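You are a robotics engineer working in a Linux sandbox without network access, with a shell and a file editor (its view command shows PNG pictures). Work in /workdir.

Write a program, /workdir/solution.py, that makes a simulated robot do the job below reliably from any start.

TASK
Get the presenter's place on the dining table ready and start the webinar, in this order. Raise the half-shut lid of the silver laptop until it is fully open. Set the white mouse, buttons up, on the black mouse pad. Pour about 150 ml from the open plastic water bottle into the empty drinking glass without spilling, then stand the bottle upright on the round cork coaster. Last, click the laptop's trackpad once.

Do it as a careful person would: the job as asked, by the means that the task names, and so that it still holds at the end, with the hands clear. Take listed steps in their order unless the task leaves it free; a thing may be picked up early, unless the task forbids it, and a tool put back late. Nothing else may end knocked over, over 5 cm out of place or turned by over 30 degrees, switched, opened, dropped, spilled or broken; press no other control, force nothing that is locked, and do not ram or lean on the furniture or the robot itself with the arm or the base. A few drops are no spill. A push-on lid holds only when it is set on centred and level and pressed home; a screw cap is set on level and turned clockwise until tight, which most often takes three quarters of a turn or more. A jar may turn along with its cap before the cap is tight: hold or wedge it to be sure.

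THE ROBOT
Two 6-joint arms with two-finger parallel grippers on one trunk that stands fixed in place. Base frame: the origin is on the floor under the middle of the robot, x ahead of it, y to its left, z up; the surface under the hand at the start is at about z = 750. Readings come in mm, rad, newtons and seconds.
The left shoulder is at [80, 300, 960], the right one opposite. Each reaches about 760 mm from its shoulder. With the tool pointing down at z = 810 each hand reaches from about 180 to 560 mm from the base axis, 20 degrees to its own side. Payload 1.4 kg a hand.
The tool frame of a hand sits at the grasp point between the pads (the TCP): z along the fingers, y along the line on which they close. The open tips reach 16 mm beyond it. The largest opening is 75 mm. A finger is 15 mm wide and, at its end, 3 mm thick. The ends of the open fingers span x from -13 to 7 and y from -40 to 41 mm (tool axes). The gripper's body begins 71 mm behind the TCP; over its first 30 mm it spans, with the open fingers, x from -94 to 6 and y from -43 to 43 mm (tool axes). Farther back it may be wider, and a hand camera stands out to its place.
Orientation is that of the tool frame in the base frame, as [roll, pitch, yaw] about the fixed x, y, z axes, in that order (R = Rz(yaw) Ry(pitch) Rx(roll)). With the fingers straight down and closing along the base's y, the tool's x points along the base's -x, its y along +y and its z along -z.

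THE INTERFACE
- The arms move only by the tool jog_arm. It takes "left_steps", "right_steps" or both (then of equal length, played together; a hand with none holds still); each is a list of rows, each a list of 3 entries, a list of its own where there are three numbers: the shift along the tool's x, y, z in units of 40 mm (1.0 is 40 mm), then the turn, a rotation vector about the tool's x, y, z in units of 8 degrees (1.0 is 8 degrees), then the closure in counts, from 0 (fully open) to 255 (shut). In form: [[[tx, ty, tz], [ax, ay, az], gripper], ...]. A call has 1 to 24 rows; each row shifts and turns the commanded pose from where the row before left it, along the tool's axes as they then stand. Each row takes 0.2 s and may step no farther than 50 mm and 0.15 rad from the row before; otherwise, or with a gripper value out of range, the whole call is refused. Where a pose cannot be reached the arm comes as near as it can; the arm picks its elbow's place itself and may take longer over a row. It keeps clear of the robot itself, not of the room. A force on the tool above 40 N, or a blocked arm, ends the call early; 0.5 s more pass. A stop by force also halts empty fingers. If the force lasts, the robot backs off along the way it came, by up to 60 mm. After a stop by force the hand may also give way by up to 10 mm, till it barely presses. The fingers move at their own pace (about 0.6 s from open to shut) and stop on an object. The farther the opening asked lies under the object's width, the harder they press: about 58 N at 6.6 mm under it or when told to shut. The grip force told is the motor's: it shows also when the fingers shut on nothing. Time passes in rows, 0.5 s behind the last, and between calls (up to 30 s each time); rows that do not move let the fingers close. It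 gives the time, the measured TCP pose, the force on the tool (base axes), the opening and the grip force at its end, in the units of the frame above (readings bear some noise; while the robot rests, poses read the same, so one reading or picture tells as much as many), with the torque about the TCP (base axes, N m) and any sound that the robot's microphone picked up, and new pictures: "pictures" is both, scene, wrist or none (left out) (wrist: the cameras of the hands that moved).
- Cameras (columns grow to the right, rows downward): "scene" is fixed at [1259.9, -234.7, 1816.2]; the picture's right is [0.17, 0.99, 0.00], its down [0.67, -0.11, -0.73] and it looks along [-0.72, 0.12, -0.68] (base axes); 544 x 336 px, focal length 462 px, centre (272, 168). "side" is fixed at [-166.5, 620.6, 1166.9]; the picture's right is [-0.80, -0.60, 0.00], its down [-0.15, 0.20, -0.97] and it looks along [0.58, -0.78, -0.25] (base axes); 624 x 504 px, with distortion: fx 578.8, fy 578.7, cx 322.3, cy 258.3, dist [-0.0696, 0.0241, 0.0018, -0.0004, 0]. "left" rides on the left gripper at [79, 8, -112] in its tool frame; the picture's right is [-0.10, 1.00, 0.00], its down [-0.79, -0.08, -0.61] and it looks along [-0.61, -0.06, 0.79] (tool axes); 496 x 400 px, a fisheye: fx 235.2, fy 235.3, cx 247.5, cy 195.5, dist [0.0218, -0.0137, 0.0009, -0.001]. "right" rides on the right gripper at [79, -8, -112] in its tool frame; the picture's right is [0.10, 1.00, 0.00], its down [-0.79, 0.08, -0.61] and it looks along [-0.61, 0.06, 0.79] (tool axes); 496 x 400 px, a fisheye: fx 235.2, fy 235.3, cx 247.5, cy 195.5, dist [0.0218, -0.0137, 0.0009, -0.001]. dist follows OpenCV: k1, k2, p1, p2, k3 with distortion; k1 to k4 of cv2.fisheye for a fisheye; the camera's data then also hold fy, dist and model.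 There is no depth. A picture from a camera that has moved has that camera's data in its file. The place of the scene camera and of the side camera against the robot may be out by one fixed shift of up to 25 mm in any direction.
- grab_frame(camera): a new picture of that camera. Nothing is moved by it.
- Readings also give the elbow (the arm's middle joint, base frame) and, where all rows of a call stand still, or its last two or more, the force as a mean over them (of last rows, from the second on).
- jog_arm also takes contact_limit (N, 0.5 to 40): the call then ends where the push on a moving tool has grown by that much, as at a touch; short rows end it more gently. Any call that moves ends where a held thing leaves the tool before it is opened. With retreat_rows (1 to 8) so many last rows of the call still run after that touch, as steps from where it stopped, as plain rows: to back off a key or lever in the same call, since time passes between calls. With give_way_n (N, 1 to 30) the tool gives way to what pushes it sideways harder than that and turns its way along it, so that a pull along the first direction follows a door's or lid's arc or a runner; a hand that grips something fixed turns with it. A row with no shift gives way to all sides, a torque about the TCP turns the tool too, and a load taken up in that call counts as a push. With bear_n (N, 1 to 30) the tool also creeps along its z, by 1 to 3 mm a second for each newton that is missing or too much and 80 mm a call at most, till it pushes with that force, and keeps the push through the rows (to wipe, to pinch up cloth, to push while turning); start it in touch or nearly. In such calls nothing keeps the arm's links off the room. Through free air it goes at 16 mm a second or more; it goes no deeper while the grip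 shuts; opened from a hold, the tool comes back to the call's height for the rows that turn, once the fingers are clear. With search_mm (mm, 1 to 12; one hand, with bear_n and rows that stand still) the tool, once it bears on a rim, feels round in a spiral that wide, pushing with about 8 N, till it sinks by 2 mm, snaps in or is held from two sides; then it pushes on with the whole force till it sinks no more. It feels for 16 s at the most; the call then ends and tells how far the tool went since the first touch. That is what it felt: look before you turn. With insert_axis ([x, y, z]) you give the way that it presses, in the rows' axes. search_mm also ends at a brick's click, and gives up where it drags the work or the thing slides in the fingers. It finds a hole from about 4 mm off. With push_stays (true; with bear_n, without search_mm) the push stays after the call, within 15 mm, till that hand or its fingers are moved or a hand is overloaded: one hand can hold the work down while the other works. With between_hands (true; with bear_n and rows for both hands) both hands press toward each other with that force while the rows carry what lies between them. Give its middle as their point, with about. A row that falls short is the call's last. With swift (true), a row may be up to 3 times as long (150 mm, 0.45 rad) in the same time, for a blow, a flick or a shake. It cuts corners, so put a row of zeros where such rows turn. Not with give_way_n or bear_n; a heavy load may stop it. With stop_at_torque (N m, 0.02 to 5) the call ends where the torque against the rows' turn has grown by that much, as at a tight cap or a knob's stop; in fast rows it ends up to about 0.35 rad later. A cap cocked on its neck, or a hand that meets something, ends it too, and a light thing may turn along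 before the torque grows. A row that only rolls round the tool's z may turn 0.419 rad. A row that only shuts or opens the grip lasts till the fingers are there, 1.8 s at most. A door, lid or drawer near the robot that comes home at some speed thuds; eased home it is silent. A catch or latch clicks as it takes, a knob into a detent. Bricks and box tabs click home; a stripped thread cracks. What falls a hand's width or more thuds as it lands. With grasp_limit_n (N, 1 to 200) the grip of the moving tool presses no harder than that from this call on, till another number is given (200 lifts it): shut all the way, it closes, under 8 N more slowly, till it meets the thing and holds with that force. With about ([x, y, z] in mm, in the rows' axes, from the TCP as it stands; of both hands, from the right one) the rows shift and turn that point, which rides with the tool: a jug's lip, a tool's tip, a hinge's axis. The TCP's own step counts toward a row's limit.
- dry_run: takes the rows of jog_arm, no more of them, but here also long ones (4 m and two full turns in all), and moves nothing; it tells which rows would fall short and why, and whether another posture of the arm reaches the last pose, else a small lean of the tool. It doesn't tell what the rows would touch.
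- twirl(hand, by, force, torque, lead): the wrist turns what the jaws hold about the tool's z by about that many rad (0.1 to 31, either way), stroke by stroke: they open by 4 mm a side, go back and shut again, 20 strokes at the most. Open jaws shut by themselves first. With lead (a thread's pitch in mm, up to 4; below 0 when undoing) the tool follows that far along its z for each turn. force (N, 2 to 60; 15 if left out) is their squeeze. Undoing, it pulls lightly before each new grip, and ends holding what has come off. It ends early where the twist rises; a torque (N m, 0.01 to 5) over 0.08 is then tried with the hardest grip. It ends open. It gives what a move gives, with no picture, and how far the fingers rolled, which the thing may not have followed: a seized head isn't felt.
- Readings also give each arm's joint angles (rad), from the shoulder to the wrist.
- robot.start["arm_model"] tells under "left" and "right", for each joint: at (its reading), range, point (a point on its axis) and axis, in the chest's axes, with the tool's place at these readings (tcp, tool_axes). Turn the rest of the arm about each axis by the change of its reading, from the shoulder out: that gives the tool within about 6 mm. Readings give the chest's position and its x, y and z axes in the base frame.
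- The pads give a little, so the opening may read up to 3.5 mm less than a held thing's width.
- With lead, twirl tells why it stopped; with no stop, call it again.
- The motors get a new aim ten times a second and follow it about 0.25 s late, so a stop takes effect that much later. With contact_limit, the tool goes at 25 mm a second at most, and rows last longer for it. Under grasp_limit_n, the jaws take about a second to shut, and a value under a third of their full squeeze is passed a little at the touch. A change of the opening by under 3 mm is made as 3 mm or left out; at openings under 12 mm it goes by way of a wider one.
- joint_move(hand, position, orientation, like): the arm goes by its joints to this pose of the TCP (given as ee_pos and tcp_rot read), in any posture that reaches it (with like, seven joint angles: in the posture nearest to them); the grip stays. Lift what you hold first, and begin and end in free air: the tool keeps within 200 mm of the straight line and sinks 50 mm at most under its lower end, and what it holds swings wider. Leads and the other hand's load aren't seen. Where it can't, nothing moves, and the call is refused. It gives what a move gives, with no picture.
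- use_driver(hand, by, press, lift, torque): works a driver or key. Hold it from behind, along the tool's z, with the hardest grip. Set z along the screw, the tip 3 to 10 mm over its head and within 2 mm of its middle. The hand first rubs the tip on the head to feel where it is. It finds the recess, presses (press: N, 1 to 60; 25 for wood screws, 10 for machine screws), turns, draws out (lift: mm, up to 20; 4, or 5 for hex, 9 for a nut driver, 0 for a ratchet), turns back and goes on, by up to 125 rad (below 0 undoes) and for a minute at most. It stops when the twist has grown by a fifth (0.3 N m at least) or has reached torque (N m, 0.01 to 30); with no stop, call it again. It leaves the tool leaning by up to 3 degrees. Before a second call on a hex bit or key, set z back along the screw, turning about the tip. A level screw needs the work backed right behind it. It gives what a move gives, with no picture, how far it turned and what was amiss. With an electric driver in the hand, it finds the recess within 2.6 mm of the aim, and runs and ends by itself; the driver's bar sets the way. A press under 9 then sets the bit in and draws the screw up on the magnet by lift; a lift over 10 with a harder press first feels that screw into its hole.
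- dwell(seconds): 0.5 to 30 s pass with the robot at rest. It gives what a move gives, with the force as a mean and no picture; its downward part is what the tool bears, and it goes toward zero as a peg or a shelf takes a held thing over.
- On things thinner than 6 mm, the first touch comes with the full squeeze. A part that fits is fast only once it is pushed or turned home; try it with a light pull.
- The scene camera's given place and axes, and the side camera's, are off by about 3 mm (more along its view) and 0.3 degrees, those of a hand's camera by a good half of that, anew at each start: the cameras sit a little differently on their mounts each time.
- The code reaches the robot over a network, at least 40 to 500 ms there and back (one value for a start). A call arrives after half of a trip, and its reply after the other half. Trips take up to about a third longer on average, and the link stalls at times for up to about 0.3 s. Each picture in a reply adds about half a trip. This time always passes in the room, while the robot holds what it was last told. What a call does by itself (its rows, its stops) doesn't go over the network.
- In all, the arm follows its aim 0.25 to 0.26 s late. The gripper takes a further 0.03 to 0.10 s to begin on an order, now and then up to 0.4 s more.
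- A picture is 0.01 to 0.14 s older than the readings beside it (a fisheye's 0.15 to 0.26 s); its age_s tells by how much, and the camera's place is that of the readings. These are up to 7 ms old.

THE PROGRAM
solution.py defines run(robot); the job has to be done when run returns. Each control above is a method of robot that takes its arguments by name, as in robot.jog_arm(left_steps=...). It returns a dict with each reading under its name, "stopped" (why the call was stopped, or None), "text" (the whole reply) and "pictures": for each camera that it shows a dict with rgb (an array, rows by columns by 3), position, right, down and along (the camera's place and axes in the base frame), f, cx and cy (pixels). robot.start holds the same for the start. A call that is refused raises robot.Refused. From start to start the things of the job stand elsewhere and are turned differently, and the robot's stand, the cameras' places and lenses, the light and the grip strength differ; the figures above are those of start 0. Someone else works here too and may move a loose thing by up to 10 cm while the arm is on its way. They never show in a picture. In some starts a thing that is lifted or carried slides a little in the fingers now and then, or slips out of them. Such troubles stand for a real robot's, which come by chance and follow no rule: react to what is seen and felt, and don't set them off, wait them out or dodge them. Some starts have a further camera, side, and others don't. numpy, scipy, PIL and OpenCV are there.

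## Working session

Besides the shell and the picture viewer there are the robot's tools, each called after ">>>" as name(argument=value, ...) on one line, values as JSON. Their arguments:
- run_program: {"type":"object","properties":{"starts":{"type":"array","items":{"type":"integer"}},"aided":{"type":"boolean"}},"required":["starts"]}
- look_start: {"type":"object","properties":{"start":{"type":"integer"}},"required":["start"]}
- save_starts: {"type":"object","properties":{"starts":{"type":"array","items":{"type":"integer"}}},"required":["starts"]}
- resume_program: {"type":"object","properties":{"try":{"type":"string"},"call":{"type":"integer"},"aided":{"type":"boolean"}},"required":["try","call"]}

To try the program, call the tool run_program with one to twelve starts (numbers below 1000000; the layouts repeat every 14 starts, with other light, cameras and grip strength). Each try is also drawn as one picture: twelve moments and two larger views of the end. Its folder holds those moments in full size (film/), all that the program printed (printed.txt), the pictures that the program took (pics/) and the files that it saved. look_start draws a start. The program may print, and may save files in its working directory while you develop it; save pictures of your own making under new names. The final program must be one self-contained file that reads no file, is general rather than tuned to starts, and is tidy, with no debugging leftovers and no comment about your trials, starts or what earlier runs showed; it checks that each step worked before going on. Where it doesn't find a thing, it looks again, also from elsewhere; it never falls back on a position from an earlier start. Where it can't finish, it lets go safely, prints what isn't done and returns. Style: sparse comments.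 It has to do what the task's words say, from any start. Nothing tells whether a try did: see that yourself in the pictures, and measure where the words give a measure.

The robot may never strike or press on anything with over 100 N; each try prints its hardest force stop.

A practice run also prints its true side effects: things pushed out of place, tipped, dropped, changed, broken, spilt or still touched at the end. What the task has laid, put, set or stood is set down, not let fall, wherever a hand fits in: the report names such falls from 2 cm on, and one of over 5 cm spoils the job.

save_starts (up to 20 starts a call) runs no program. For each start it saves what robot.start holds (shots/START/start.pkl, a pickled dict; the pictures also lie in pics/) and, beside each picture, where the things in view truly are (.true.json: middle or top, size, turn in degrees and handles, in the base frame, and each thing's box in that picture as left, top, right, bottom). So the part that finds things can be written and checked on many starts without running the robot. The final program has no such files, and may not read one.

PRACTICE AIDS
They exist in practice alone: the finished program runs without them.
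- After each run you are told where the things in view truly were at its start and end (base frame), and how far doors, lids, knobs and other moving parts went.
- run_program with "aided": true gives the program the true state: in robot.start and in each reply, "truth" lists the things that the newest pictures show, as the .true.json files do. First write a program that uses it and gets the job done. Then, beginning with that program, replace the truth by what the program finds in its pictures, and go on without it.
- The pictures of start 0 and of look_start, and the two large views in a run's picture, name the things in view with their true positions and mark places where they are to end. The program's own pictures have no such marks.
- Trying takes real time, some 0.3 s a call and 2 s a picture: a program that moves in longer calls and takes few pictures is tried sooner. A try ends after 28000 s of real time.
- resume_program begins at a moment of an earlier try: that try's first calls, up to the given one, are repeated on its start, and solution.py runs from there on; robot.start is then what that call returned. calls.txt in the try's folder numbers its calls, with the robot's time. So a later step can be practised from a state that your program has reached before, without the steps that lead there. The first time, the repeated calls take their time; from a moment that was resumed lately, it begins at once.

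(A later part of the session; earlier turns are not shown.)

```bash
cd /workdir; mkdir -p dev view; cat > dev/summ.py <<'E'
import json,glob,pickle,sys,os
import numpy as np
def truth(s):
    T={}
    for f in glob.glob(f'/workdir/shots/{s}/pics/*.true.json'):
        for t in json.load(open(f))['things']:
            T.setdefault(t['name'],t)
    return T
if __name__=='__main__':
  for s in sorted(int(x) for x in os.listdir('/workdir/shots')):
    T=truth(s); d=pickle.load(open(f'/workdir/shots/{s}/start.pkl','rb'))
    print('==',s,list(d['pictures']),'L',d['left_ee_pos'],'R',d['right_ee_pos'],'chest',d['chest position'], 'scene',d['pictures']['scene']['position'],d['pictures']['scene']['f'],d['pictures']['scene']['rgb'].shape)
    for n,t in T.items():
        if 'key' in n: continue
        print('   ',n,{k:v for k,v in t.items() if k not in('name','box','moves','tilt')})
E
python3 dev/summ.py
```

```text
== 0 ['scene', 'right', 'left', 'side'] L [397.7, 302.3, 885.7] R [398.9, -299.3, 884.2] chest [-0.0, -0.3, 959.9] scene [1259.9 -234.7 1816.2] 461.6 (336, 544, 3)
    laptop lid {'centre': [596.0, 61.0, 847.0], 'handles': [[640.0, 139.0, 935.0]], 'axis': [0.87, -0.49, 0.0], 'pivot': [560.0, -4.0, 763.0], 'now': 44.8, 'shut_open': [0.0, 105.0]}
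    computer mouse {'centre': [275.0, -55.0, 764.0], 'size': [58.0, 102.0, 27.0], 'yaw': -47.0, 'foot_top_z': [750.0, 777.0]}
    mouse pad {'centre': [324.0, 152.0, 762.0], 'size': [209.0, 247.0, 24.0], 'yaw': 0.0, 'foot_top_z': [750.0, 774.0]}
    water bottle {'centre': [566.0, -298.0, 856.0], 'size': [64.0, 64.0, 213.0], 'yaw': -83.0, 'foot_top_z': [750.0, 963.0]}
    drinking glass {'centre': [282.0, -175.0, 805.0], 'size': [72.0, 70.0, 110.0], 'yaw': 102.0, 'foot_top_z': [750.0, 860.0]}
    cork coaster {'centre': [371.0, -409.0, 753.0], 'size': [100.0, 100.0, 6.0], 'yaw': -109.0, 'foot_top_z': [750.0, 756.0]}
    trackpad {'centre': [651.0, 159.0, 765.0], 'handles': [[651.0, 159.0, 766.0]], 'axis': [0.0, 0.0, -1.0], 'now': -0.0, 'shut_open': [0.0, 1.0]}
    lid {'centre': [550.0, -450.0, 756.0], 'size': [32.0, 32.0, 13.0], 'yaw': 0.0, 'foot_top_z': [750.0, 763.0]}
== 1 ['scene', 'right', 'left', 'side'] L [311.2, 298.4, 888.1] R [397.3, -299.8, 885.3] chest [-0.2, -0.0, 960.2] scene [ 834.4  531.3 1657. ] 337.3 (336, 544, 3)
    laptop lid {'centre': [626.0, 288.0, 847.0], 'handles': [[602.0, 374.0, 935.0]], 'axis': [0.96, 0.27, 0.0], 'pivot': [646.0, 216.0, 763.0], 'now': 44.8, 'shut_open': [0.0, 105.0]}
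    computer mouse {'centre': [474.0, -14.0, 764.0], 'size': [58.0, 102.0, 27.0], 'yaw': 156.0, 'foot_top_z': [750.0, 777.0]}
    mouse pad {'centre': [370.0, 160.0, 762.0], 'size': [209.0, 247.0, 24.0], 'yaw': 45.0, 'foot_top_z': [750.0, 774.0]}
    water bottle {'centre': [735.0, 30.0, 856.0], 'size': [64.0, 64.0, 213.0], 'yaw': 84.0, 'foot_top_z': [750.0, 963.0]}
    drinking glass {'centre': [614.0, -158.0, 805.0], 'size': [72.0, 70.0, 110.0], 'yaw': 171.0, 'foot_top_z': [750.0, 860.0]}
    cork coaster {'centre': [758.0, -232.0, 753.0], 'size': [100.0, 100.0, 6.0], 'yaw': 105.0, 'foot_top_z': [750.0, 756.0]}
    trackpad {'centre': [596.0, 396.0, 765.0], 'handles': [[596.0, 396.0, 766.0]], 'axis': [0.0, 0.0, -1.0], 'now': -0.0, 'shut_open': [0.0, 1.0]}
== 2 ['scene', 'right', 'left', 'side'] L [302.2, 300.5, 888.2] R [393.8, -300.0, 885.4] chest [-0.0, -0.1, 960.0] scene [1403.8  740.5 1961.9] 461.6 (336, 544, 3)
    laptop lid {'centre': [546.0, 161.0, 847.0], 'handles': [[590.0, 239.0, 935.0]], 'axis': [0.87, -0.49, 0.0], 'pivot': [510.0, 96.0, 763.0], 'now': 44.8, 'shut_open': [0.0, 105.0]}
    computer mouse {'centre': [240.0, 8.0, 764.0], 'size': [58.0, 102.0, 27.0], 'yaw': 126.0, 'foot_top_z': [750.0, 777.0]}
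    mouse pad {'centre': [274.0, 252.0, 762.0], 'size': [209.0, 247.0, 24.0], 'yaw': 0.0, 'foot_top_z': [750.0, 774.0]}
    water bottle {'centre': [451.0, -99.0, 856.0], 'size': [64.0, 64.0, 213.0], 'yaw': 70.0, 'foot_top_z': [750.0, 963.0]}
    drinking glass {'centre': [242.0, -152.0, 805.0], 'size': [72.0, 70.0, 110.0], 'yaw': -115.0, 'foot_top_z': [750.0, 860.0]}
    cork coaster {'centre': [348.0, -339.0, 753.0], 'size': [100.0, 100.0, 6.0], 'yaw': 43.0, 'foot_top_z': [750.0, 756.0]}
    trackpad {'centre': [601.0, 259.0, 765.0], 'handles': [[601.0, 259.0, 766.0]], 'axis': [0.0, 0.0, -1.0], 'now': -0.0, 'shut_open': [0.0, 1.0]}
    lid {'centre': [500.0, -350.0, 756.0], 'size': [32.0, 32.0, 13.0], 'yaw': 0.0, 'foot_top_z': [750.0, 763.0]}
== 3 ['scene', 'right', 'left', 'side'] L [398.1, 300.8, 885.8] R [397.0, -301.1, 884.6] chest [0.1, -0.0, 960.0] scene [ 877.8  305.  1615.2] 330.6 (336, 544, 3)
    laptop lid {'centre': [596.0, 111.0, 847.0], 'handles': [[640.0, 189.0, 935.0]], 'axis': [0.87, -0.49, 0.0], 'pivot': [560.0, 46.0, 763.0], 'now': 44.7, 'shut_open': [0.0, 105.0]}
    computer mouse {'centre': [271.0, -9.0, 764.0], 'size': [58.0, 102.0, 27.0], 'yaw': 160.0, 'foot_top_z': [750.0, 777.0]}
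    mouse pad {'centre': [324.0, 202.0, 762.0], 'size': [209.0, 247.0, 24.0], 'yaw': 0.0, 'foot_top_z': [750.0, 774.0]}
    water bottle {'centre': [470.0, -98.0, 856.0], 'size': [64.0, 64.0, 213.0], 'yaw': 155.0, 'foot_top_z': [750.0, 963.0]}
    drinking glass {'centre': [464.0, -214.0, 805.0], 'size': [72.0, 70.0, 110.0], 'yaw': -171.0, 'foot_top_z': [750.0, 860.0]}
    cork coaster {'centre': [412.0, -329.0, 753.0], 'size': [100.0, 100.0, 6.0], 'yaw': 5.0, 'foot_top_z': [750.0, 756.0]}
    trackpad {'centre': [651.0, 209.0, 765.0], 'handles': [[651.0, 209.0, 766.0]], 'axis': [0.0, 0.0, -1.0], 'now': -0.0, 'shut_open': [0.0, 1.0]}
    lid {'centre': [550.0, -400.0, 756.0], 'size': [32.0, 32.0, 13.0], 'yaw': 0.0, 'foot_top_z': [750.0, 763.0]}
== 4 ['scene', 'right', 'left', 'side'] L [395.8, 303.1, 888.1] R [396.3, -302.3, 886.1] chest [-0.1, -0.1, 960.1] scene [1040.3   95.7 1585.7] 332.6 (336, 544, 3)
    laptop lid {'centre': [646.0, 111.0, 847.0], 'handles': [[690.0, 189.0, 935.0]], 'axis': [0.87, -0.49, 0.0], 'pivot': [610.0, 46.0, 763.0], 'now': 44.8, 'shut_open': [0.0, 105.0]}
    computer mouse {'centre': [326.0, -26.0, 764.0], 'size': [58.0, 102.0, 27.0], 'yaw': -59.0, 'foot_top_z': [750.0, 777.0]}
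    mouse pad {'centre': [374.0, 202.0, 762.0], 'size': [209.0, 247.0, 24.0], 'yaw': 0.0, 'foot_top_z': [750.0, 774.0]}
    water bottle {'centre': [532.0, -190.0, 856.0], 'size': [64.0, 64.0, 213.0], 'yaw': 126.0, 'foot_top_z': [750.0, 963.0]}
    drinking glass {'centre': [340.0, -179.0, 805.0], 'size': [72.0, 70.0, 110.0], 'yaw': 161.0, 'foot_top_z': [750.0, 860.0]}
    cork coaster {'centre': [349.0, -312.0, 753.0], 'size': [100.0, 100.0, 6.0], 'yaw': 30.0, 'foot_top_z': [750.0, 756.0]}
    trackpad {'centre': [701.0, 209.0, 765.0], 'handles': [[701.0, 209.0, 766.0]], 'axis': [0.0, 0.0, -1.0], 'now': -0.0, 'shut_open': [0.0, 1.0]}
== 5 ['scene', 'right', 'left', 'side'] L [396.6, 299.9, 886.6] R [397.7, -302.6, 883.7] chest [0.1, -0.1, 959.9] scene [1420.3 -265.9 1688.9] 461.6 (336, 544, 3)
    laptop lid {'centre': [646.0, 111.0, 847.0], 'handles': [[690.0, 189.0, 935.0]], 'axis': [0.87, -0.49, 0.0], 'pivot': [610.0, 46.0, 763.0], 'now': 44.8, 'shut_open': [0.0, 105.0]}
    computer mouse {'centre': [334.0, -76.0, 764.0], 'size': [58.0, 102.0, 27.0], 'yaw': 81.0, 'foot_top_z': [750.0, 777.0]}
    mouse pad {'centre': [374.0, 202.0, 762.0], 'size': [209.0, 247.0, 24.0], 'yaw': 0.0, 'foot_top_z': [750.0, 774.0]}
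    water bottle {'centre': [526.0, -135.0, 856.0], 'size': [64.0, 64.0, 213.0], 'yaw': -86.0, 'foot_top_z': [750.0, 963.0]}
    drinking glass {'centre': [353.0, -187.0, 805.0], 'size': [72.0, 70.0, 110.0], 'yaw': -109.0, 'foot_top_z': [750.0, 860.0]}
    cork coaster {'centre': [422.0, -397.0, 753.0], 'size': [100.0, 100.0, 6.0], 'yaw': 100.0, 'foot_top_z': [750.0, 756.0]}
    trackpad {'centre': [701.0, 209.0, 765.0], 'handles': [[701.0, 209.0, 766.0]], 'axis': [0.0, 0.0, -1.0], 'now': -0.0, 'shut_open': [0.0, 1.0]}
    lid {'centre': [600.0, -400.0, 756.0], 'size': [32.0, 32.0, 13.0], 'yaw': 0.0, 'foot_top_z': [750.0, 763.0]}
    left mouse button {'centre': [306.0, -87.0, 767.0], 'handles': [[308.0, -84.0, 772.0]], 'axis': [0.0, 0.0, -1.0], 'now': -0.0, 'shut_open': [0.0, 1.0]}
== 6 ['scene', 'right', 'left', 'side'] L [398.1, 299.1, 885.0] R [396.6, -302.5, 884.6] chest [-0.0, -0.1, 960.0] scene [ 731.3  421.8 1630.7] 369.5 (336, 544, 3)
    laptop lid {'centre': [596.0, 61.0, 847.0], 'handles': [[640.0, 139.0, 935.0]], 'axis': [0.87, -0.49, 0.0], 'pivot': [560.0, -4.0, 763.0], 'now': 44.8, 'shut_open': [0.0, 105.0]}
    computer mouse {'centre': [275.0, -92.0, 764.0], 'size': [58.0, 102.0, 27.0], 'yaw': 54.0, 'foot_top_z': [750.0, 777.0]}
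    mouse pad {'centre': [324.0, 152.0, 762.0], 'size': [209.0, 247.0, 24.0], 'yaw': 0.0, 'foot_top_z': [750.0, 774.0]}
    water bottle {'centre': [556.0, -306.0, 856.0], 'size': [64.0, 64.0, 213.0], 'yaw': 162.0, 'foot_top_z': [750.0, 963.0]}
    drinking glass {'centre': [425.0, -151.0, 805.0], 'size': [72.0, 70.0, 110.0], 'yaw': -88.0, 'foot_top_z': [750.0, 860.0]}
    cork coaster {'centre': [310.0, -366.0, 753.0], 'size': [100.0, 100.0, 6.0], 'yaw': -179.0, 'foot_top_z': [750.0, 756.0]}
    trackpad {'centre': [651.0, 159.0, 765.0], 'handles': [[651.0, 159.0, 766.0]], 'axis': [0.0, 0.0, -1.0], 'now': -0.0, 'shut_open': [0.0, 1.0]}
    lid {'centre': [550.0, -450.0, 756.0], 'size': [32.0, 32.0, 13.0], 'yaw': 0.0, 'foot_top_z': [750.0, 763.0]}
== 7 ['scene', 'right', 'left', 'side'] L [398.4, 297.7, 885.3] R [397.0, -302.6, 884.3] chest [-0.1, -0.1, 960.1] scene [-370.8  708.5 2233. ] 461.6 (336, 544, 3)
    laptop lid {'centre': [646.0, 161.0, 847.0], 'handles': [[690.0, 239.0, 935.0]], 'axis': [0.87, -0.49, 0.0], 'pivot': [610.0, 96.0, 763.0], 'now': 44.8, 'shut_open': [0.0, 105.0]}
    computer mouse {'centre': [383.0, 31.0, 764.0], 'size': [58.0, 102.0, 27.0], 'yaw': 98.0, 'foot_top_z': [750.0, 777.0]}
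    mouse pad {'centre': [374.0, 252.0, 762.0], 'size': [209.0, 247.0, 24.0], 'yaw': 0.0, 'foot_top_z': [750.0, 774.0]}
    water bottle {'centre': [586.0, -198.0, 856.0], 'size': [64.0, 64.0, 213.0], 'yaw': -85.0, 'foot_top_z': [750.0, 963.0]}
    drinking glass {'centre': [465.0, -70.0, 805.0], 'size': [72.0, 70.0, 110.0], 'yaw': 8.0, 'foot_top_z': [750.0, 860.0]}
    cork coaster {'centre': [379.0, -219.0, 753.0], 'size': [100.0, 100.0, 6.0], 'yaw': 177.0, 'foot_top_z': [750.0, 756.0]}
    trackpad {'centre': [701.0, 259.0, 765.0], 'handles': [[701.0, 259.0, 766.0]], 'axis': [0.0, 0.0, -1.0], 'now': -0.0, 'shut_open': [0.0, 1.0]}
    lid {'centre': [600.0, -350.0, 756.0], 'size': [32.0, 32.0, 13.0], 'yaw': 0.0, 'foot_top_z': [750.0, 763.0]}
== 8 ['scene', 'right', 'left', 'side'] L [397.9, 300.2, 884.6] R [397.1, -300.1, 884.4] chest [0.1, -0.1, 960.1] scene [1065.5  201.8 1443.3] 347.8 (336, 544, 3)
    laptop lid {'centre': [596.0, 111.0, 847.0], 'handles': [[640.0, 189.0, 935.0]], 'axis': [0.87, -0.49, 0.0], 'pivot': [560.0, 46.0, 763.0], 'now': 44.8, 'shut_open': [0.0, 105.0]}
    computer mouse {'centre': [268.0, 0.0, 764.0], 'size': [58.0, 102.0, 27.0], 'yaw': 167.0, 'foot_top_z': [750.0, 777.0]}
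    mouse pad {'centre': [324.0, 202.0, 762.0], 'size': [209.0, 247.0, 24.0], 'yaw': 0.0, 'foot_top_z': [750.0, 774.0]}
    water bottle {'centre': [574.0, -183.0, 856.0], 'size': [64.0, 64.0, 213.0], 'yaw': -166.0, 'foot_top_z': [750.0, 963.0]}
    drinking glass {'centre': [406.0, -123.0, 805.0], 'size': [72.0, 70.0, 110.0], 'yaw': 131.0, 'foot_top_z': [750.0, 860.0]}
    cork coaster {'centre': [384.0, -264.0, 753.0], 'size': [100.0, 100.0, 6.0], 'yaw': 116.0, 'foot_top_z': [750.0, 756.0]}
    trackpad {'centre': [651.0, 209.0, 765.0], 'handles': [[651.0, 209.0, 766.0]], 'axis': [0.0, 0.0, -1.0], 'now': -0.0, 'shut_open': [0.0, 1.0]}
== 9 ['scene', 'right', 'left', 'side'] L [399.7, 297.3, 886.0] R [398.2, -299.0, 884.8] chest [0.1, 0.1, 960.1] scene [1438.5 -239.  1674.6] 461.6 (336, 544, 3)
    laptop lid {'centre': [696.0, 111.0, 847.0], 'handles': [[740.0, 189.0, 935.0]], 'axis': [0.87, -0.49, 0.0], 'pivot': [660.0, 46.0, 763.0], 'now': 44.8, 'shut_open': [0.0, 105.0]}
    computer mouse {'centre': [427.0, -6.0, 764.0], 'size': [58.0, 102.0, 27.0], 'yaw': -104.0, 'foot_top_z': [750.0, 777.0]}
    mouse pad {'centre': [424.0, 202.0, 762.0], 'size': [209.0, 247.0, 24.0], 'yaw': 0.0, 'foot_top_z': [750.0, 774.0]}
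    water bottle {'centre': [599.0, -141.0, 856.0], 'size': [64.0, 64.0, 213.0], 'yaw': -99.0, 'foot_top_z': [750.0, 963.0]}
    drinking glass {'centre': [402.0, -96.0, 805.0], 'size': [72.0, 70.0, 110.0], 'yaw': 88.0, 'foot_top_z': [750.0, 860.0]}
    cork coaster {'centre': [550.0, -287.0, 753.0], 'size': [100.0, 100.0, 6.0], 'yaw': 76.0, 'foot_top_z': [750.0, 756.0]}
    trackpad {'centre': [751.0, 209.0, 765.0], 'handles': [[751.0, 209.0, 766.0]], 'axis': [0.0, 0.0, -1.0], 'now': -0.0, 'shut_open': [0.0, 1.0]}
    lid {'centre': [650.0, -400.0, 756.0], 'size': [32.0, 32.0, 13.0], 'yaw': 0.0, 'foot_top_z': [750.0, 763.0]}
    right mouse button {'centre': [448.0, -27.0, 767.0], 'handles': [[448.0, -24.0, 772.0]], 'axis': [0.0, 0.0, -1.0], 'now': -0.0, 'shut_open': [0.0, 1.0]}
    left mouse button {'centre': [456.0, 3.0, 767.0], 'handles': [[454.0, 0.0, 772.0]], 'axis': [0.0, 0.0, -1.0], 'now': -0.0, 'shut_open': [0.0, 1.0]}
== 10 ['scene', 'right', 'left', 'side'] L [396.2, 299.5, 886.2] R [398.5, -300.0, 885.7] chest [-0.0, 0.0, 960.0] scene [  37.9    6.7 1472.8] 213.4 (336, 544, 3)
    laptop lid {'centre': [596.0, 161.0, 847.0], 'handles': [[640.0, 239.0, 935.0]], 'axis': [0.87, -0.49, 0.0], 'pivot': [560.0, 96.0, 763.0], 'now': 44.8, 'shut_open': [0.0, 105.0]}
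    computer mouse {'centre': [303.0, 6.0, 764.0], 'size': [58.0, 102.0, 27.0], 'yaw': 23.0, 'foot_top_z': [750.0, 777.0]}
    mouse pad {'centre': [324.0, 252.0, 762.0], 'size': [209.0, 247.0, 24.0], 'yaw': 0.0, 'foot_top_z': [750.0, 774.0]}
    water bottle {'centre': [543.0, -84.0, 856.0], 'size': [64.0, 64.0, 213.0], 'yaw': -47.0, 'foot_top_z': [750.0, 963.0]}
    drinking glass {'centre': [306.0, -156.0, 805.0], 'size': [72.0, 70.0, 110.0], 'yaw': -18.0, 'foot_top_z': [750.0, 860.0]}
    cork coaster {'centre': [447.0, -231.0, 753.0], 'size': [100.0, 100.0, 6.0], 'yaw': 160.0, 'foot_top_z': [750.0, 756.0]}
    trackpad {'centre': [651.0, 259.0, 765.0], 'handles': [[651.0, 259.0, 766.0]], 'axis': [0.0, 0.0, -1.0], 'now': -0.0, 'shut_open': [0.0, 1.0]}
    lid {'centre': [550.0, -350.0, 756.0], 'size': [32.0, 32.0, 13.0], 'yaw': 0.0, 'foot_top_z': [750.0, 763.0]}
    laptop {'centre': [617.0, 199.0, 758.0], 'size': [352.0, 243.0, 16.0], 'yaw': 151.0, 'foot_top_z': [750.0, 766.0]}
== 11 ['scene', 'right', 'left', 'side'] L [398.1, 300.9, 884.9] R [397.7, -299.6, 884.6] chest [0.1, 0.2, 960.2] scene [ 963.9 -116.5 1644. ] 401.2 (336, 544, 3)
    laptop lid {'centre': [596.0, 61.0, 847.0], 'handles': [[640.0, 139.0, 935.0]], 'axis': [0.87, -0.49, 0.0], 'pivot': [560.0, -4.0, 763.0], 'now': 44.8, 'shut_open': [0.0, 105.0]}
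    computer mouse {'centre': [288.0, -90.0, 764.0], 'size': [58.0, 102.0, 27.0], 'yaw': -53.0, 'foot_top_z': [750.0, 777.0]}
    mouse pad {'centre': [324.0, 152.0, 762.0], 'size': [209.0, 247.0, 24.0], 'yaw': 0.0, 'foot_top_z': [750.0, 774.0]}
    water bottle {'centre': [569.0, -214.0, 856.0], 'size': [64.0, 64.0, 213.0], 'yaw': 32.0, 'foot_top_z': [750.0, 963.0]}
    drinking glass {'centre': [399.0, -211.0, 805.0], 'size': [72.0, 70.0, 110.0], 'yaw': 32.0, 'foot_top_z': [750.0, 860.0]}
    cork coaster {'centre': [418.0, -393.0, 753.0], 'size': [100.0, 100.0, 6.0], 'yaw': 151.0, 'foot_top_z': [750.0, 756.0]}
    trackpad {'centre': [651.0, 159.0, 765.0], 'handles': [[651.0, 159.0, 766.0]], 'axis': [0.0, 0.0, -1.0], 'now': -0.0, 'shut_open': [0.0, 1.0]}
    lid {'centre': [550.0, -450.0, 756.0], 'size': [32.0, 32.0, 13.0], 'yaw': 0.0, 'foot_top_z': [750.0, 763.0]}
== 12 ['scene', 'right', 'left', 'side'] L [393.7, 301.7, 888.8] R [398.1, -300.5, 884.2] chest [0.1, 0.0, 960.0] scene [1077.1   20.7 1548.6] 339.0 (336, 544, 3)
    laptop lid {'centre': [646.0, 111.0, 847.0], 'handles': [[690.0, 189.0, 935.0]], 'axis': [0.87, -0.49, 0.0], 'pivot': [610.0, 46.0, 763.0], 'now': 44.8, 'shut_open': [0.0, 105.0]}
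    computer mouse {'centre': [351.0, -46.0, 764.0], 'size': [58.0, 102.0, 27.0], 'yaw': -114.0, 'foot_top_z': [750.0, 777.0]}
    mouse pad {'centre': [374.0, 202.0, 762.0], 'size': [209.0, 247.0, 24.0], 'yaw': 0.0, 'foot_top_z': [750.0, 774.0]}
    water bottle {'centre': [543.0, -122.0, 856.0], 'size': [64.0, 64.0, 213.0], 'yaw': 72.0, 'foot_top_z': [750.0, 963.0]}
    drinking glass {'centre': [319.0, -156.0, 805.0], 'size': [72.0, 70.0, 110.0], 'yaw': -31.0, 'foot_top_z': [750.0, 860.0]}
    cork coaster {'centre': [561.0, -316.0, 753.0], 'size': [100.0, 100.0, 6.0], 'yaw': 85.0, 'foot_top_z': [750.0, 756.0]}
    trackpad {'centre': [701.0, 209.0, 765.0], 'handles': [[701.0, 209.0, 766.0]], 'axis': [0.0, 0.0, -1.0], 'now': -0.0, 'shut_open': [0.0, 1.0]}
    lid {'centre': [600.0, -400.0, 756.0], 'size': [32.0, 32.0, 13.0], 'yaw': 0.0, 'foot_top_z': [750.0, 763.0]}
    right mouse button {'centre': [368.0, -71.0, 767.0], 'handles': [[369.0, -67.0, 772.0]], 'axis': [0.0, 0.0, -1.0], 'now': -0.0, 'shut_open': [0.0, 1.0]}
    mouse wheel {'centre': [374.0, -56.0, 768.0], 'axis': [-0.4, -0.92, 0.0], 'pivot': [374.0, -56.0, 768.0], 'now': 0.0, 'shut_open': [0.0, 360.0]}
    left mouse button {'centre': [381.0, -42.0, 767.0], 'handles': [[379.0, -45.0, 772.0]], 'axis': [0.0, 0.0, -1.0], 'now': -0.0, 'shut_open': [0.0, 1.0]}
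== 13 ['scene', 'right', 'left', 'side'] L [398.5, 300.7, 885.5] R [396.8, -297.6, 884.6] chest [-0.0, -0.1, 959.9] scene [1072.5  332.  1466.9] 326.8 (336, 544, 3)
    laptop lid {'centre': [646.0, 161.0, 847.0], 'handles': [[690.0, 239.0, 935.0]], 'axis': [0.87, -0.49, 0.0], 'pivot': [610.0, 96.0, 763.0], 'now': 44.8, 'shut_open': [0.0, 105.0]}
    computer mouse {'centre': [347.0, 22.0, 764.0], 'size': [58.0, 102.0, 27.0], 'yaw': -86.0, 'foot_top_z': [750.0, 777.0]}
    mouse pad {'centre': [374.0, 252.0, 762.0], 'size': [209.0, 247.0, 24.0], 'yaw': 0.0, 'foot_top_z': [750.0, 774.0]}
    water bottle {'centre': [556.0, -56.0, 856.0], 'size': [64.0, 64.0, 213.0], 'yaw': -10.0, 'foot_top_z': [750.0, 963.0]}
    drinking glass {'centre': [355.0, -73.0, 805.0], 'size': [72.0, 70.0, 110.0], 'yaw': 137.0, 'foot_top_z': [750.0, 860.0]}
    cork coaster {'centre': [334.0, -254.0, 753.0], 'size': [100.0, 100.0, 6.0], 'yaw': -7.0, 'foot_top_z': [750.0, 756.0]}
    trackpad {'centre': [701.0, 259.0, 765.0], 'handles': [[701.0, 259.0, 766.0]], 'axis': [0.0, 0.0, -1.0], 'now': -0.0, 'shut_open': [0.0, 1.0]}
== 14 ['scene', 'right', 'left', 'side'] L [397.4, 299.9, 885.7] R [398.6, -302.5, 884.6] chest [0.1, -0.1, 960.2] scene [1155.4  -71.  1931.7] 461.6 (336, 544, 3)
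    laptop lid {'centre': [596.0, 61.0, 847.0], 'handles': [[640.0, 139.0, 935.0]], 'axis': [0.87, -0.49, 0.0], 'pivot': [560.0, -4.0, 763.0], 'now': 44.8, 'shut_open': [0.0, 105.0]}
    computer mouse {'centre': [275.0, -55.0, 764.0], 'size': [58.0, 102.0, 27.0], 'yaw': -47.0, 'foot_top_z': [750.0, 777.0]}
    mouse pad {'centre': [324.0, 152.0, 762.0], 'size': [209.0, 247.0, 24.0], 'yaw': 0.0, 'foot_top_z': [750.0, 774.0]}
    water bottle {'centre': [566.0, -298.0, 856.0], 'size': [64.0, 64.0, 213.0], 'yaw': -83.0, 'foot_top_z': [750.0, 963.0]}
    drinking glass {'centre': [282.0, -175.0, 805.0], 'size': [72.0, 70.0, 110.0], 'yaw': 102.0, 'foot_top_z': [750.0, 860.0]}
    cork coaster {'centre': [371.0, -409.0, 753.0], 'size': [100.0, 100.0, 6.0], 'yaw': -109.0, 'foot_top_z': [750.0, 756.0]}
    trackpad {'centre': [651.0, 159.0, 765.0], 'handles': [[651.0, 159.0, 766.0]], 'axis': [0.0, 0.0, -1.0], 'now': -0.0, 'shut_open': [0.0, 1.0]}
    lid {'centre': [550.0, -450.0, 756.0], 'size': [32.0, 32.0, 13.0], 'yaw': 0.0, 'foot_top_z': [750.0, 763.0]}
== 15 ['scene', 'right', 'left', 'side'] L [303.8, 300.2, 884.9] R [396.8, -298.5, 884.3] chest [0.0, -0.1, 960.0] scene [ 745.6  782.7 1945.6] 449.8 (336, 544, 3)
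    laptop lid {'centre': [626.0, 288.0, 847.0], 'handles': [[602.0, 374.0, 935.0]], 'axis': [0.96, 0.27, 0.0], 'pivot': [646.0, 216.0, 763.0], 'now': 44.8, 'shut_open': [0.0, 105.0]}
    computer mouse {'centre': [474.0, -14.0, 764.0], 'size': [58.0, 102.0, 27.0], 'yaw': 156.0, 'foot_top_z': [750.0, 777.0]}
    mouse pad {'centre': [370.0, 160.0, 762.0], 'size': [209.0, 247.0, 24.0], 'yaw': 45.0, 'foot_top_z': [750.0, 774.0]}
    water bottle {'centre': [735.0, 30.0, 856.0], 'size': [64.0, 64.0, 213.0], 'yaw': 84.0, 'foot_top_z': [750.0, 963.0]}
    drinking glass {'centre': [614.0, -158.0, 805.0], 'size': [72.0, 70.0, 110.0], 'yaw': 171.0, 'foot_top_z': [750.0, 860.0]}
    cork coaster {'centre': [758.0, -232.0, 753.0], 'size': [100.0, 100.0, 6.0], 'yaw': 105.0, 'foot_top_z': [750.0, 756.0]}
    trackpad {'centre': [596.0, 396.0, 765.0], 'handles': [[596.0, 396.0, 766.0]], 'axis': [0.0, 0.0, -1.0], 'now': -0.0, 'shut_open': [0.0, 1.0]}
== 16 ['scene', 'right', 'left', 'side'] L [304.0, 301.4, 888.6] R [395.3, -302.1, 884.5] chest [-0.0, -0.0, 959.8] scene [ 835.5  552.9 1442.8] 318.1 (336, 544, 3)
    laptop lid {'centre': [546.0, 161.0, 847.0], 'handles': [[590.0, 239.0, 935.0]], 'axis': [0.87, -0.49, 0.0], 'pivot': [510.0, 96.0, 763.0], 'now': 44.8, 'shut_open': [0.0, 105.0]}
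    computer mouse {'centre': [240.0, 8.0, 764.0], 'size': [58.0, 102.0, 27.0], 'yaw': 126.0, 'foot_top_z': [750.0, 777.0]}
    mouse pad {'centre': [274.0, 252.0, 762.0], 'size': [209.0, 247.0, 24.0], 'yaw': 0.0, 'foot_top_z': [750.0, 774.0]}
    water bottle {'centre': [451.0, -99.0, 856.0], 'size': [64.0, 64.0, 213.0], 'yaw': 70.0, 'foot_top_z': [750.0, 963.0]}
    drinking glass {'centre': [242.0, -152.0, 805.0], 'size': [72.0, 70.0, 110.0], 'yaw': -115.0, 'foot_top_z': [750.0, 860.0]}
    cork coaster {'centre': [348.0, -339.0, 753.0], 'size': [100.0, 100.0, 6.0], 'yaw': 43.0, 'foot_top_z': [750.0, 756.0]}
    trackpad {'centre': [601.0, 259.0, 765.0], 'handles': [[601.0, 259.0, 766.0]], 'axis': [0.0, 0.0, -1.0], 'now': -0.0, 'shut_open': [0.0, 1.0]}
    lid {'centre': [500.0, -350.0, 756.0], 'size': [32.0, 32.0, 13.0], 'yaw': 0.0, 'foot_top_z': [750.0, 763.0]}
== 17 ['scene', 'right', 'left', 'side'] L [397.7, 303.0, 886.2] R [397.3, -300.9, 884.8] chest [-0.2, -0.1, 960.0] scene [ 882.6  255.1 1635.9] 334.7 (336, 544, 3)
    laptop lid {'centre': [597.0, 111.0, 846.0], 'handles': [[641.0, 190.0, 934.0]], 'axis': [0.87, -0.49, 0.0], 'pivot': [560.0, 46.0, 763.0], 'now': 44.3, 'shut_open': [0.0, 105.0]}
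    computer mouse {'centre': [271.0, -9.0, 764.0], 'size': [58.0, 102.0, 27.0], 'yaw': 160.0, 'foot_top_z': [750.0, 777.0]}
    mouse pad {'centre': [324.0, 202.0, 762.0], 'size': [209.0, 247.0, 24.0], 'yaw': 0.0, 'foot_top_z': [750.0, 774.0]}
    water bottle {'centre': [470.0, -98.0, 856.0], 'size': [64.0, 64.0, 213.0], 'yaw': 155.0, 'foot_top_z': [750.0, 963.0]}
    drinking glass {'centre': [464.0, -214.0, 805.0], 'size': [72.0, 70.0, 110.0], 'yaw': -171.0, 'foot_top_z': [750.0, 860.0]}
    cork coaster {'centre': [412.0, -329.0, 753.0], 'size': [100.0, 100.0, 6.0], 'yaw': 5.0, 'foot_top_z': [750.0, 756.0]}
    trackpad {'centre': [651.0, 209.0, 765.0], 'handles': [[651.0, 209.0, 766.0]], 'axis': [0.0, 0.0, -1.0], 'now': -0.0, 'shut_open': [0.0, 1.0]}
    lid {'centre': [550.0, -400.0, 756.0], 'size': [32.0, 32.0, 13.0], 'yaw': 0.0, 'foot_top_z': [750.0, 763.0]}
== 18 ['scene', 'right', 'left', 'side'] L [395.9, 300.8, 887.8] R [396.3, -302.4, 886.1] chest [0.0, -0.0, 959.9] scene [1026.3  141.3 1589.5] 324.8 (336, 544, 3)
    laptop lid {'centre': [646.0, 111.0, 847.0], 'handles': [[690.0, 189.0, 935.0]], 'axis': [0.87, -0.49, 0.0], 'pivot': [610.0, 46.0, 763.0], 'now': 44.8, 'shut_open': [0.0, 105.0]}
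    computer mouse {'centre': [326.0, -26.0, 764.0], 'size': [58.0, 102.0, 27.0], 'yaw': -59.0, 'foot_top_z': [750.0, 777.0]}
    mouse pad {'centre': [374.0, 202.0, 762.0], 'size': [209.0, 247.0, 24.0], 'yaw': 0.0, 'foot_top_z': [750.0, 774.0]}
    water bottle {'centre': [532.0, -190.0, 856.0], 'size': [64.0, 64.0, 213.0], 'yaw': 126.0, 'foot_top_z': [750.0, 963.0]}
    drinking glass {'centre': [340.0, -179.0, 805.0], 'size': [72.0, 70.0, 110.0], 'yaw': 161.0, 'foot_top_z': [750.0, 860.0]}
    cork coaster {'centre': [349.0, -312.0, 753.0], 'size': [100.0, 100.0, 6.0], 'yaw': 30.0, 'foot_top_z': [750.0, 756.0]}
    trackpad {'centre': [701.0, 209.0, 765.0], 'handles': [[701.0, 209.0, 766.0]], 'axis': [0.0, 0.0, -1.0], 'now': -0.0, 'shut_open': [0.0, 1.0]}
    lid {'centre': [600.0, -400.0, 756.0], 'size': [32.0, 32.0, 13.0], 'yaw': 0.0, 'foot_top_z': [750.0, 763.0]}
== 19 ['scene', 'right', 'left', 'side'] L [395.5, 299.5, 886.4] R [398.0, -300.8, 883.8] chest [-0.0, 0.0, 960.0] scene [1150.8 -147.2 1484.8] 404.8 (336, 544, 3)
    laptop lid {'centre': [646.0, 111.0, 847.0], 'handles': [[690.0, 189.0, 935.0]], 'axis': [0.87, -0.49, 0.0], 'pivot': [610.0, 46.0, 763.0], 'now': 44.8, 'shut_open': [0.0, 105.0]}
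    computer mouse {'centre': [334.0, -76.0, 764.0], 'size': [58.0, 102.0, 27.0], 'yaw': 81.0, 'foot_top_z': [750.0, 777.0]}
    mouse pad {'centre': [374.0, 202.0, 762.0], 'size': [209.0, 247.0, 24.0], 'yaw': 0.0, 'foot_top_z': [750.0, 774.0]}
    water bottle {'centre': [526.0, -135.0, 856.0], 'size': [64.0, 64.0, 213.0], 'yaw': -86.0, 'foot_top_z': [750.0, 963.0]}
    drinking glass {'centre': [353.0, -187.0, 805.0], 'size': [72.0, 70.0, 110.0], 'yaw': -109.0, 'foot_top_z': [750.0, 860.0]}
    cork coaster {'centre': [422.0, -397.0, 753.0], 'size': [100.0, 100.0, 6.0], 'yaw': 100.0, 'foot_top_z': [750.0, 756.0]}
    trackpad {'centre': [701.0, 209.0, 765.0], 'handles': [[701.0, 209.0, 766.0]], 'axis': [0.0, 0.0, -1.0], 'now': -0.0, 'shut_open': [0.0, 1.0]}
    lid {'centre': [600.0, -400.0, 756.0], 'size': [32.0, 32.0, 13.0], 'yaw': 0.0, 'foot_top_z': [750.0, 763.0]}
    left mouse button {'centre': [306.0, -87.0, 767.0], 'handles': [[308.0, -84.0, 772.0]], 'axis': [0.0, 0.0, -1.0], 'now': -0.0, 'shut_open': [0.0, 1.0]}
    mouse wheel {'centre': [309.0, -72.0, 768.0], 'axis': [0.16, 0.99, 0.0], 'pivot': [309.0, -72.0, 768.0], 'now': 0.0, 'shut_open': [0.0, 360.0]}
    right mouse button {'centre': [311.0, -56.0, 767.0], 'handles': [[311.0, -60.0, 772.0]], 'axis': [0.0, 0.0, -1.0], 'now': -0.0, 'shut_open': [0.0, 1.0]}
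    laptop {'centre': [667.0, 149.0, 758.0], 'size': [352.0, 243.0, 16.0], 'yaw': 151.0, 'foot_top_z': [750.0, 766.0]}
    slide clicker {'centre': [600.0, -550.0, 759.0], 'size': [105.0, 34.0, 18.0], 'yaw': 0.0, 'foot_top_z': [750.0, 768.0]}
```

```bash
cd /workdir; cat > dev/mont.py <<'E'
import pickle,sys,cv2,numpy as np
def mont(ims,cols,scale=1):
    h=max(i.shape[0] for i in ims); w=max(i.shape[1] for i in ims)
    rows=(len(ims)+cols-1)//cols
    M=np.zeros((rows*h,cols*w,3),np.uint8)
    for k,i in enumerate(ims):
        M[k//cols*h:k//cols*h+i.shape[0],k%cols*w:k%cols*w+i.shape[1]]=i
    if scale!=1: M=cv2.resize(M,None,fx=scale,fy=scale,interpolation=cv2.INTER_CUBIC if scale>1 else cv2.INTER_AREA)
    return M
if __name__=='__main__':
    cam=sys.argv[1]; ss=[int(x) for x in sys.argv[3:]]
    ims=[]
    for s in ss:
        d=pickle.load(open(f'/workdir/shots/{s}/start.pkl','rb'))
        if cam in d['pictures']:
            im=d['pictures'][cam]['rgb'][:,:,::-1].copy()
            cv2.putText(im,str(s),(5,20),0,0.7,(0,255,255),2); ims.append(im)
    cv2.imwrite(sys.argv[2],mont(ims,3))
E
python3 dev/mont.py scene view/a.png 0 1 2 3 4 5 6 7 8; python3 dev/mont.py scene view/b.png 9 10 11 12 13 14 15 16 17
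```

```text
(no output)
```

View /workdir/view/a.png

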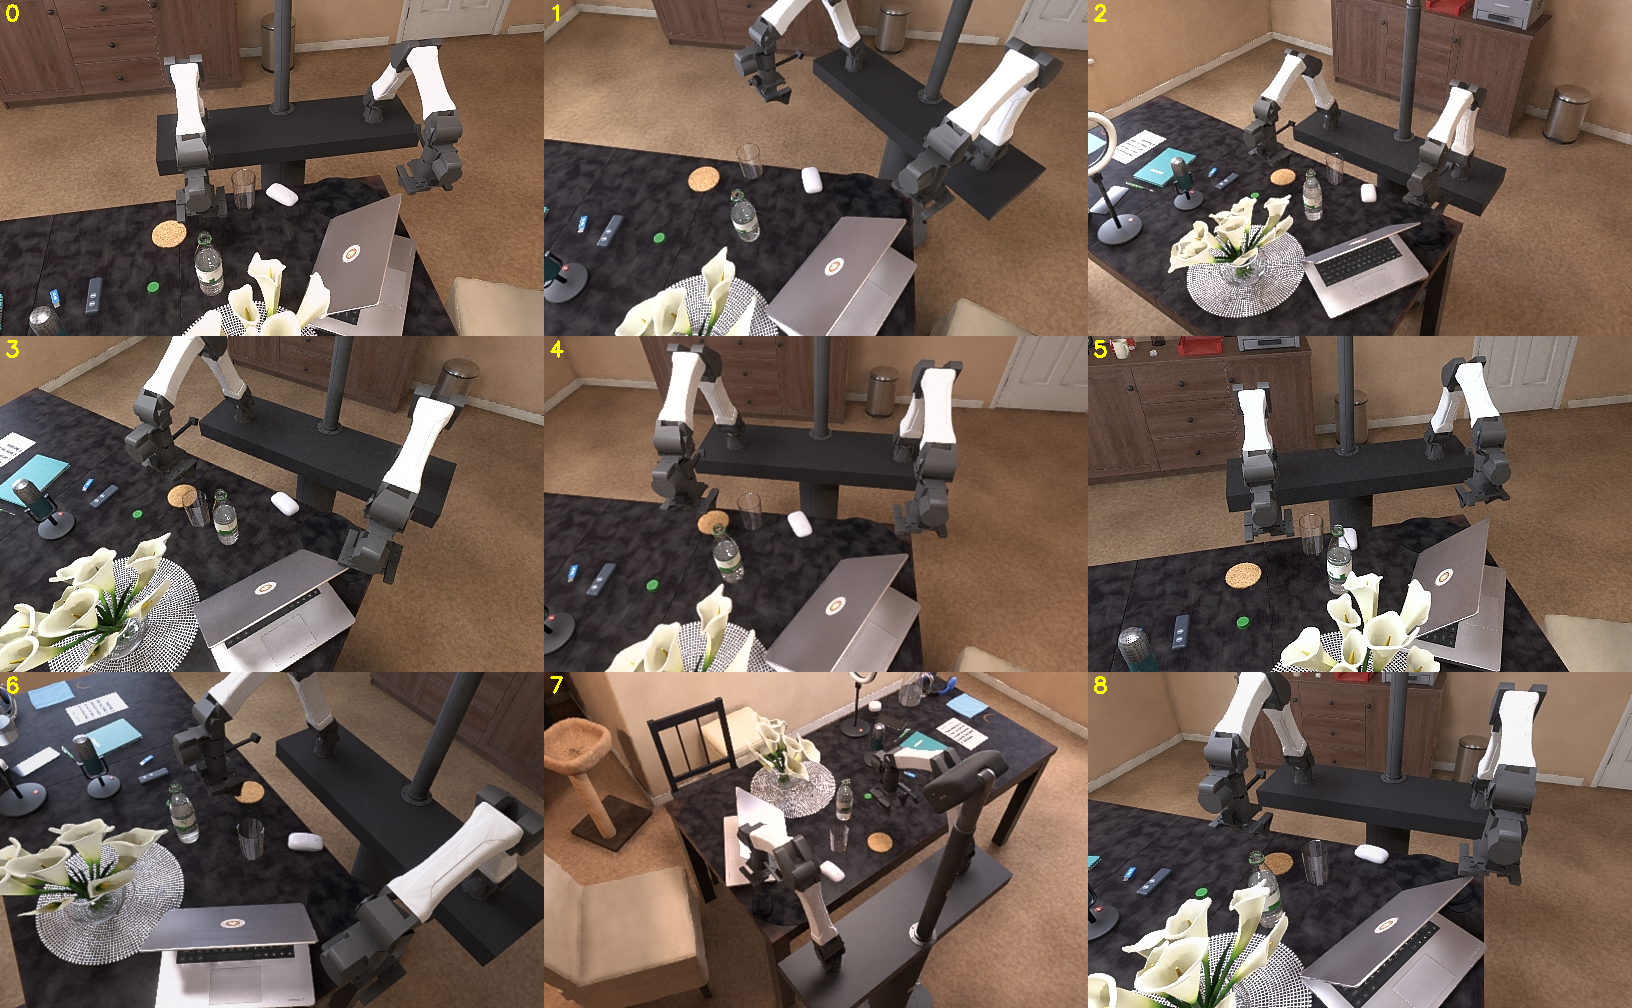

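View /workdir/view/b.png

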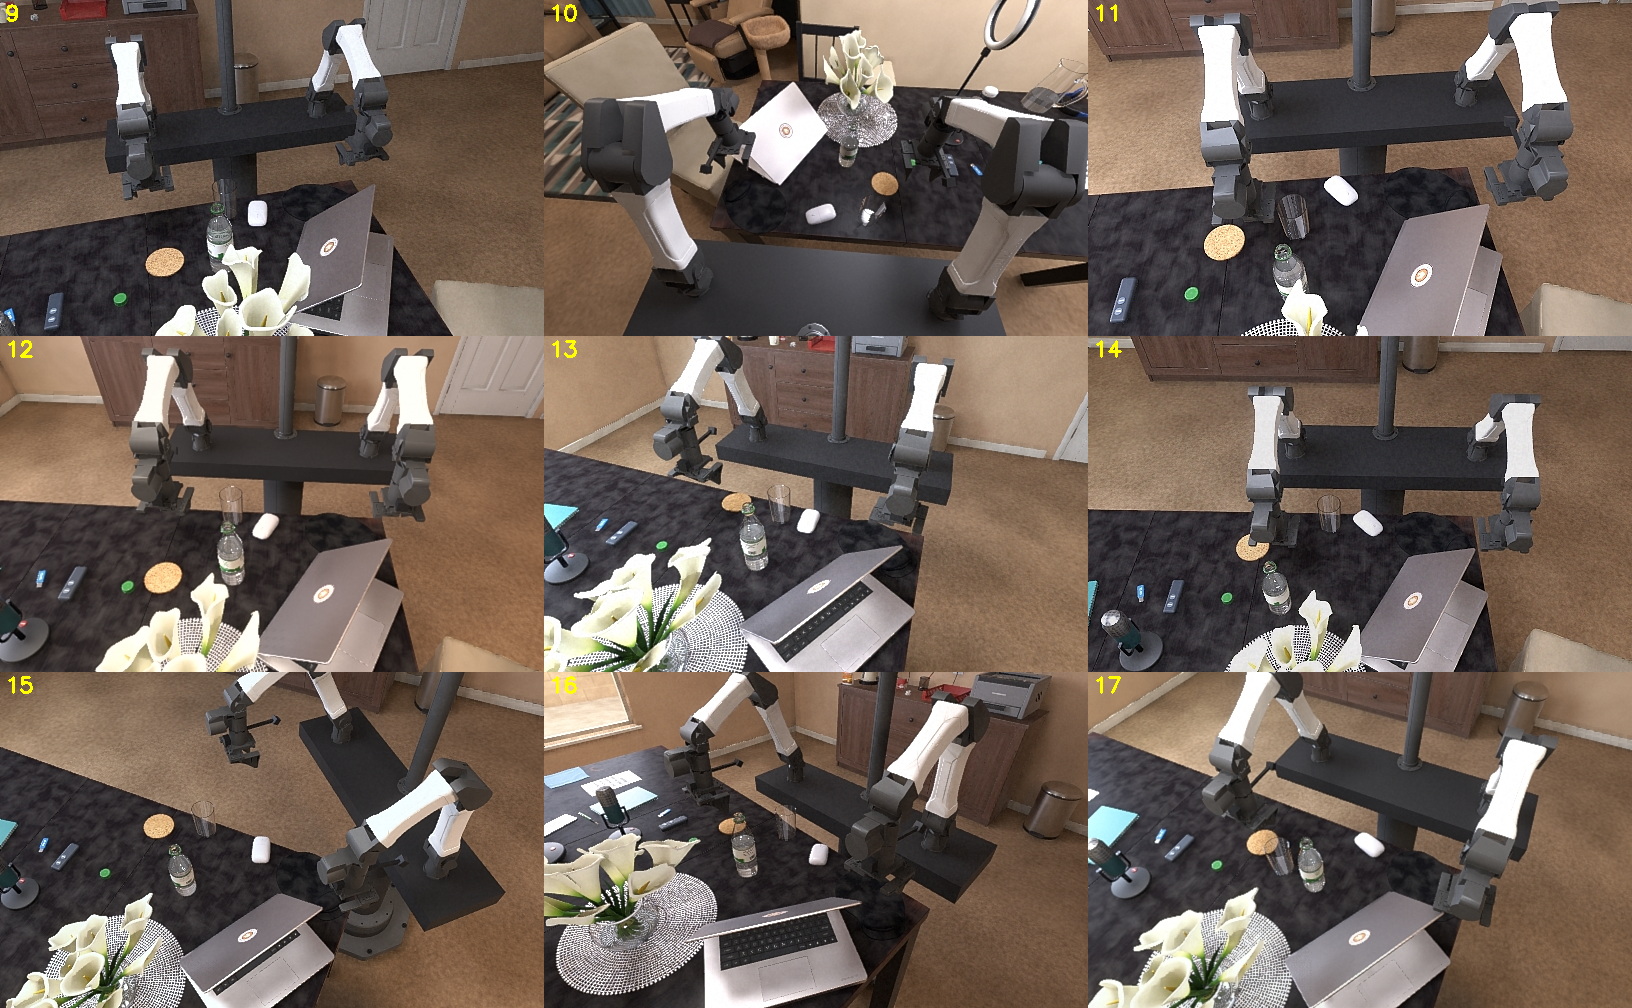

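```bash
cd /workdir; python3 dev/mont.py left view/a.png 0 1 2 3 4 5 7 9 10; python3 dev/mont.py right view/b.png 0 1 2 3 4 5 7 9 10
```

```text
(no output)
```

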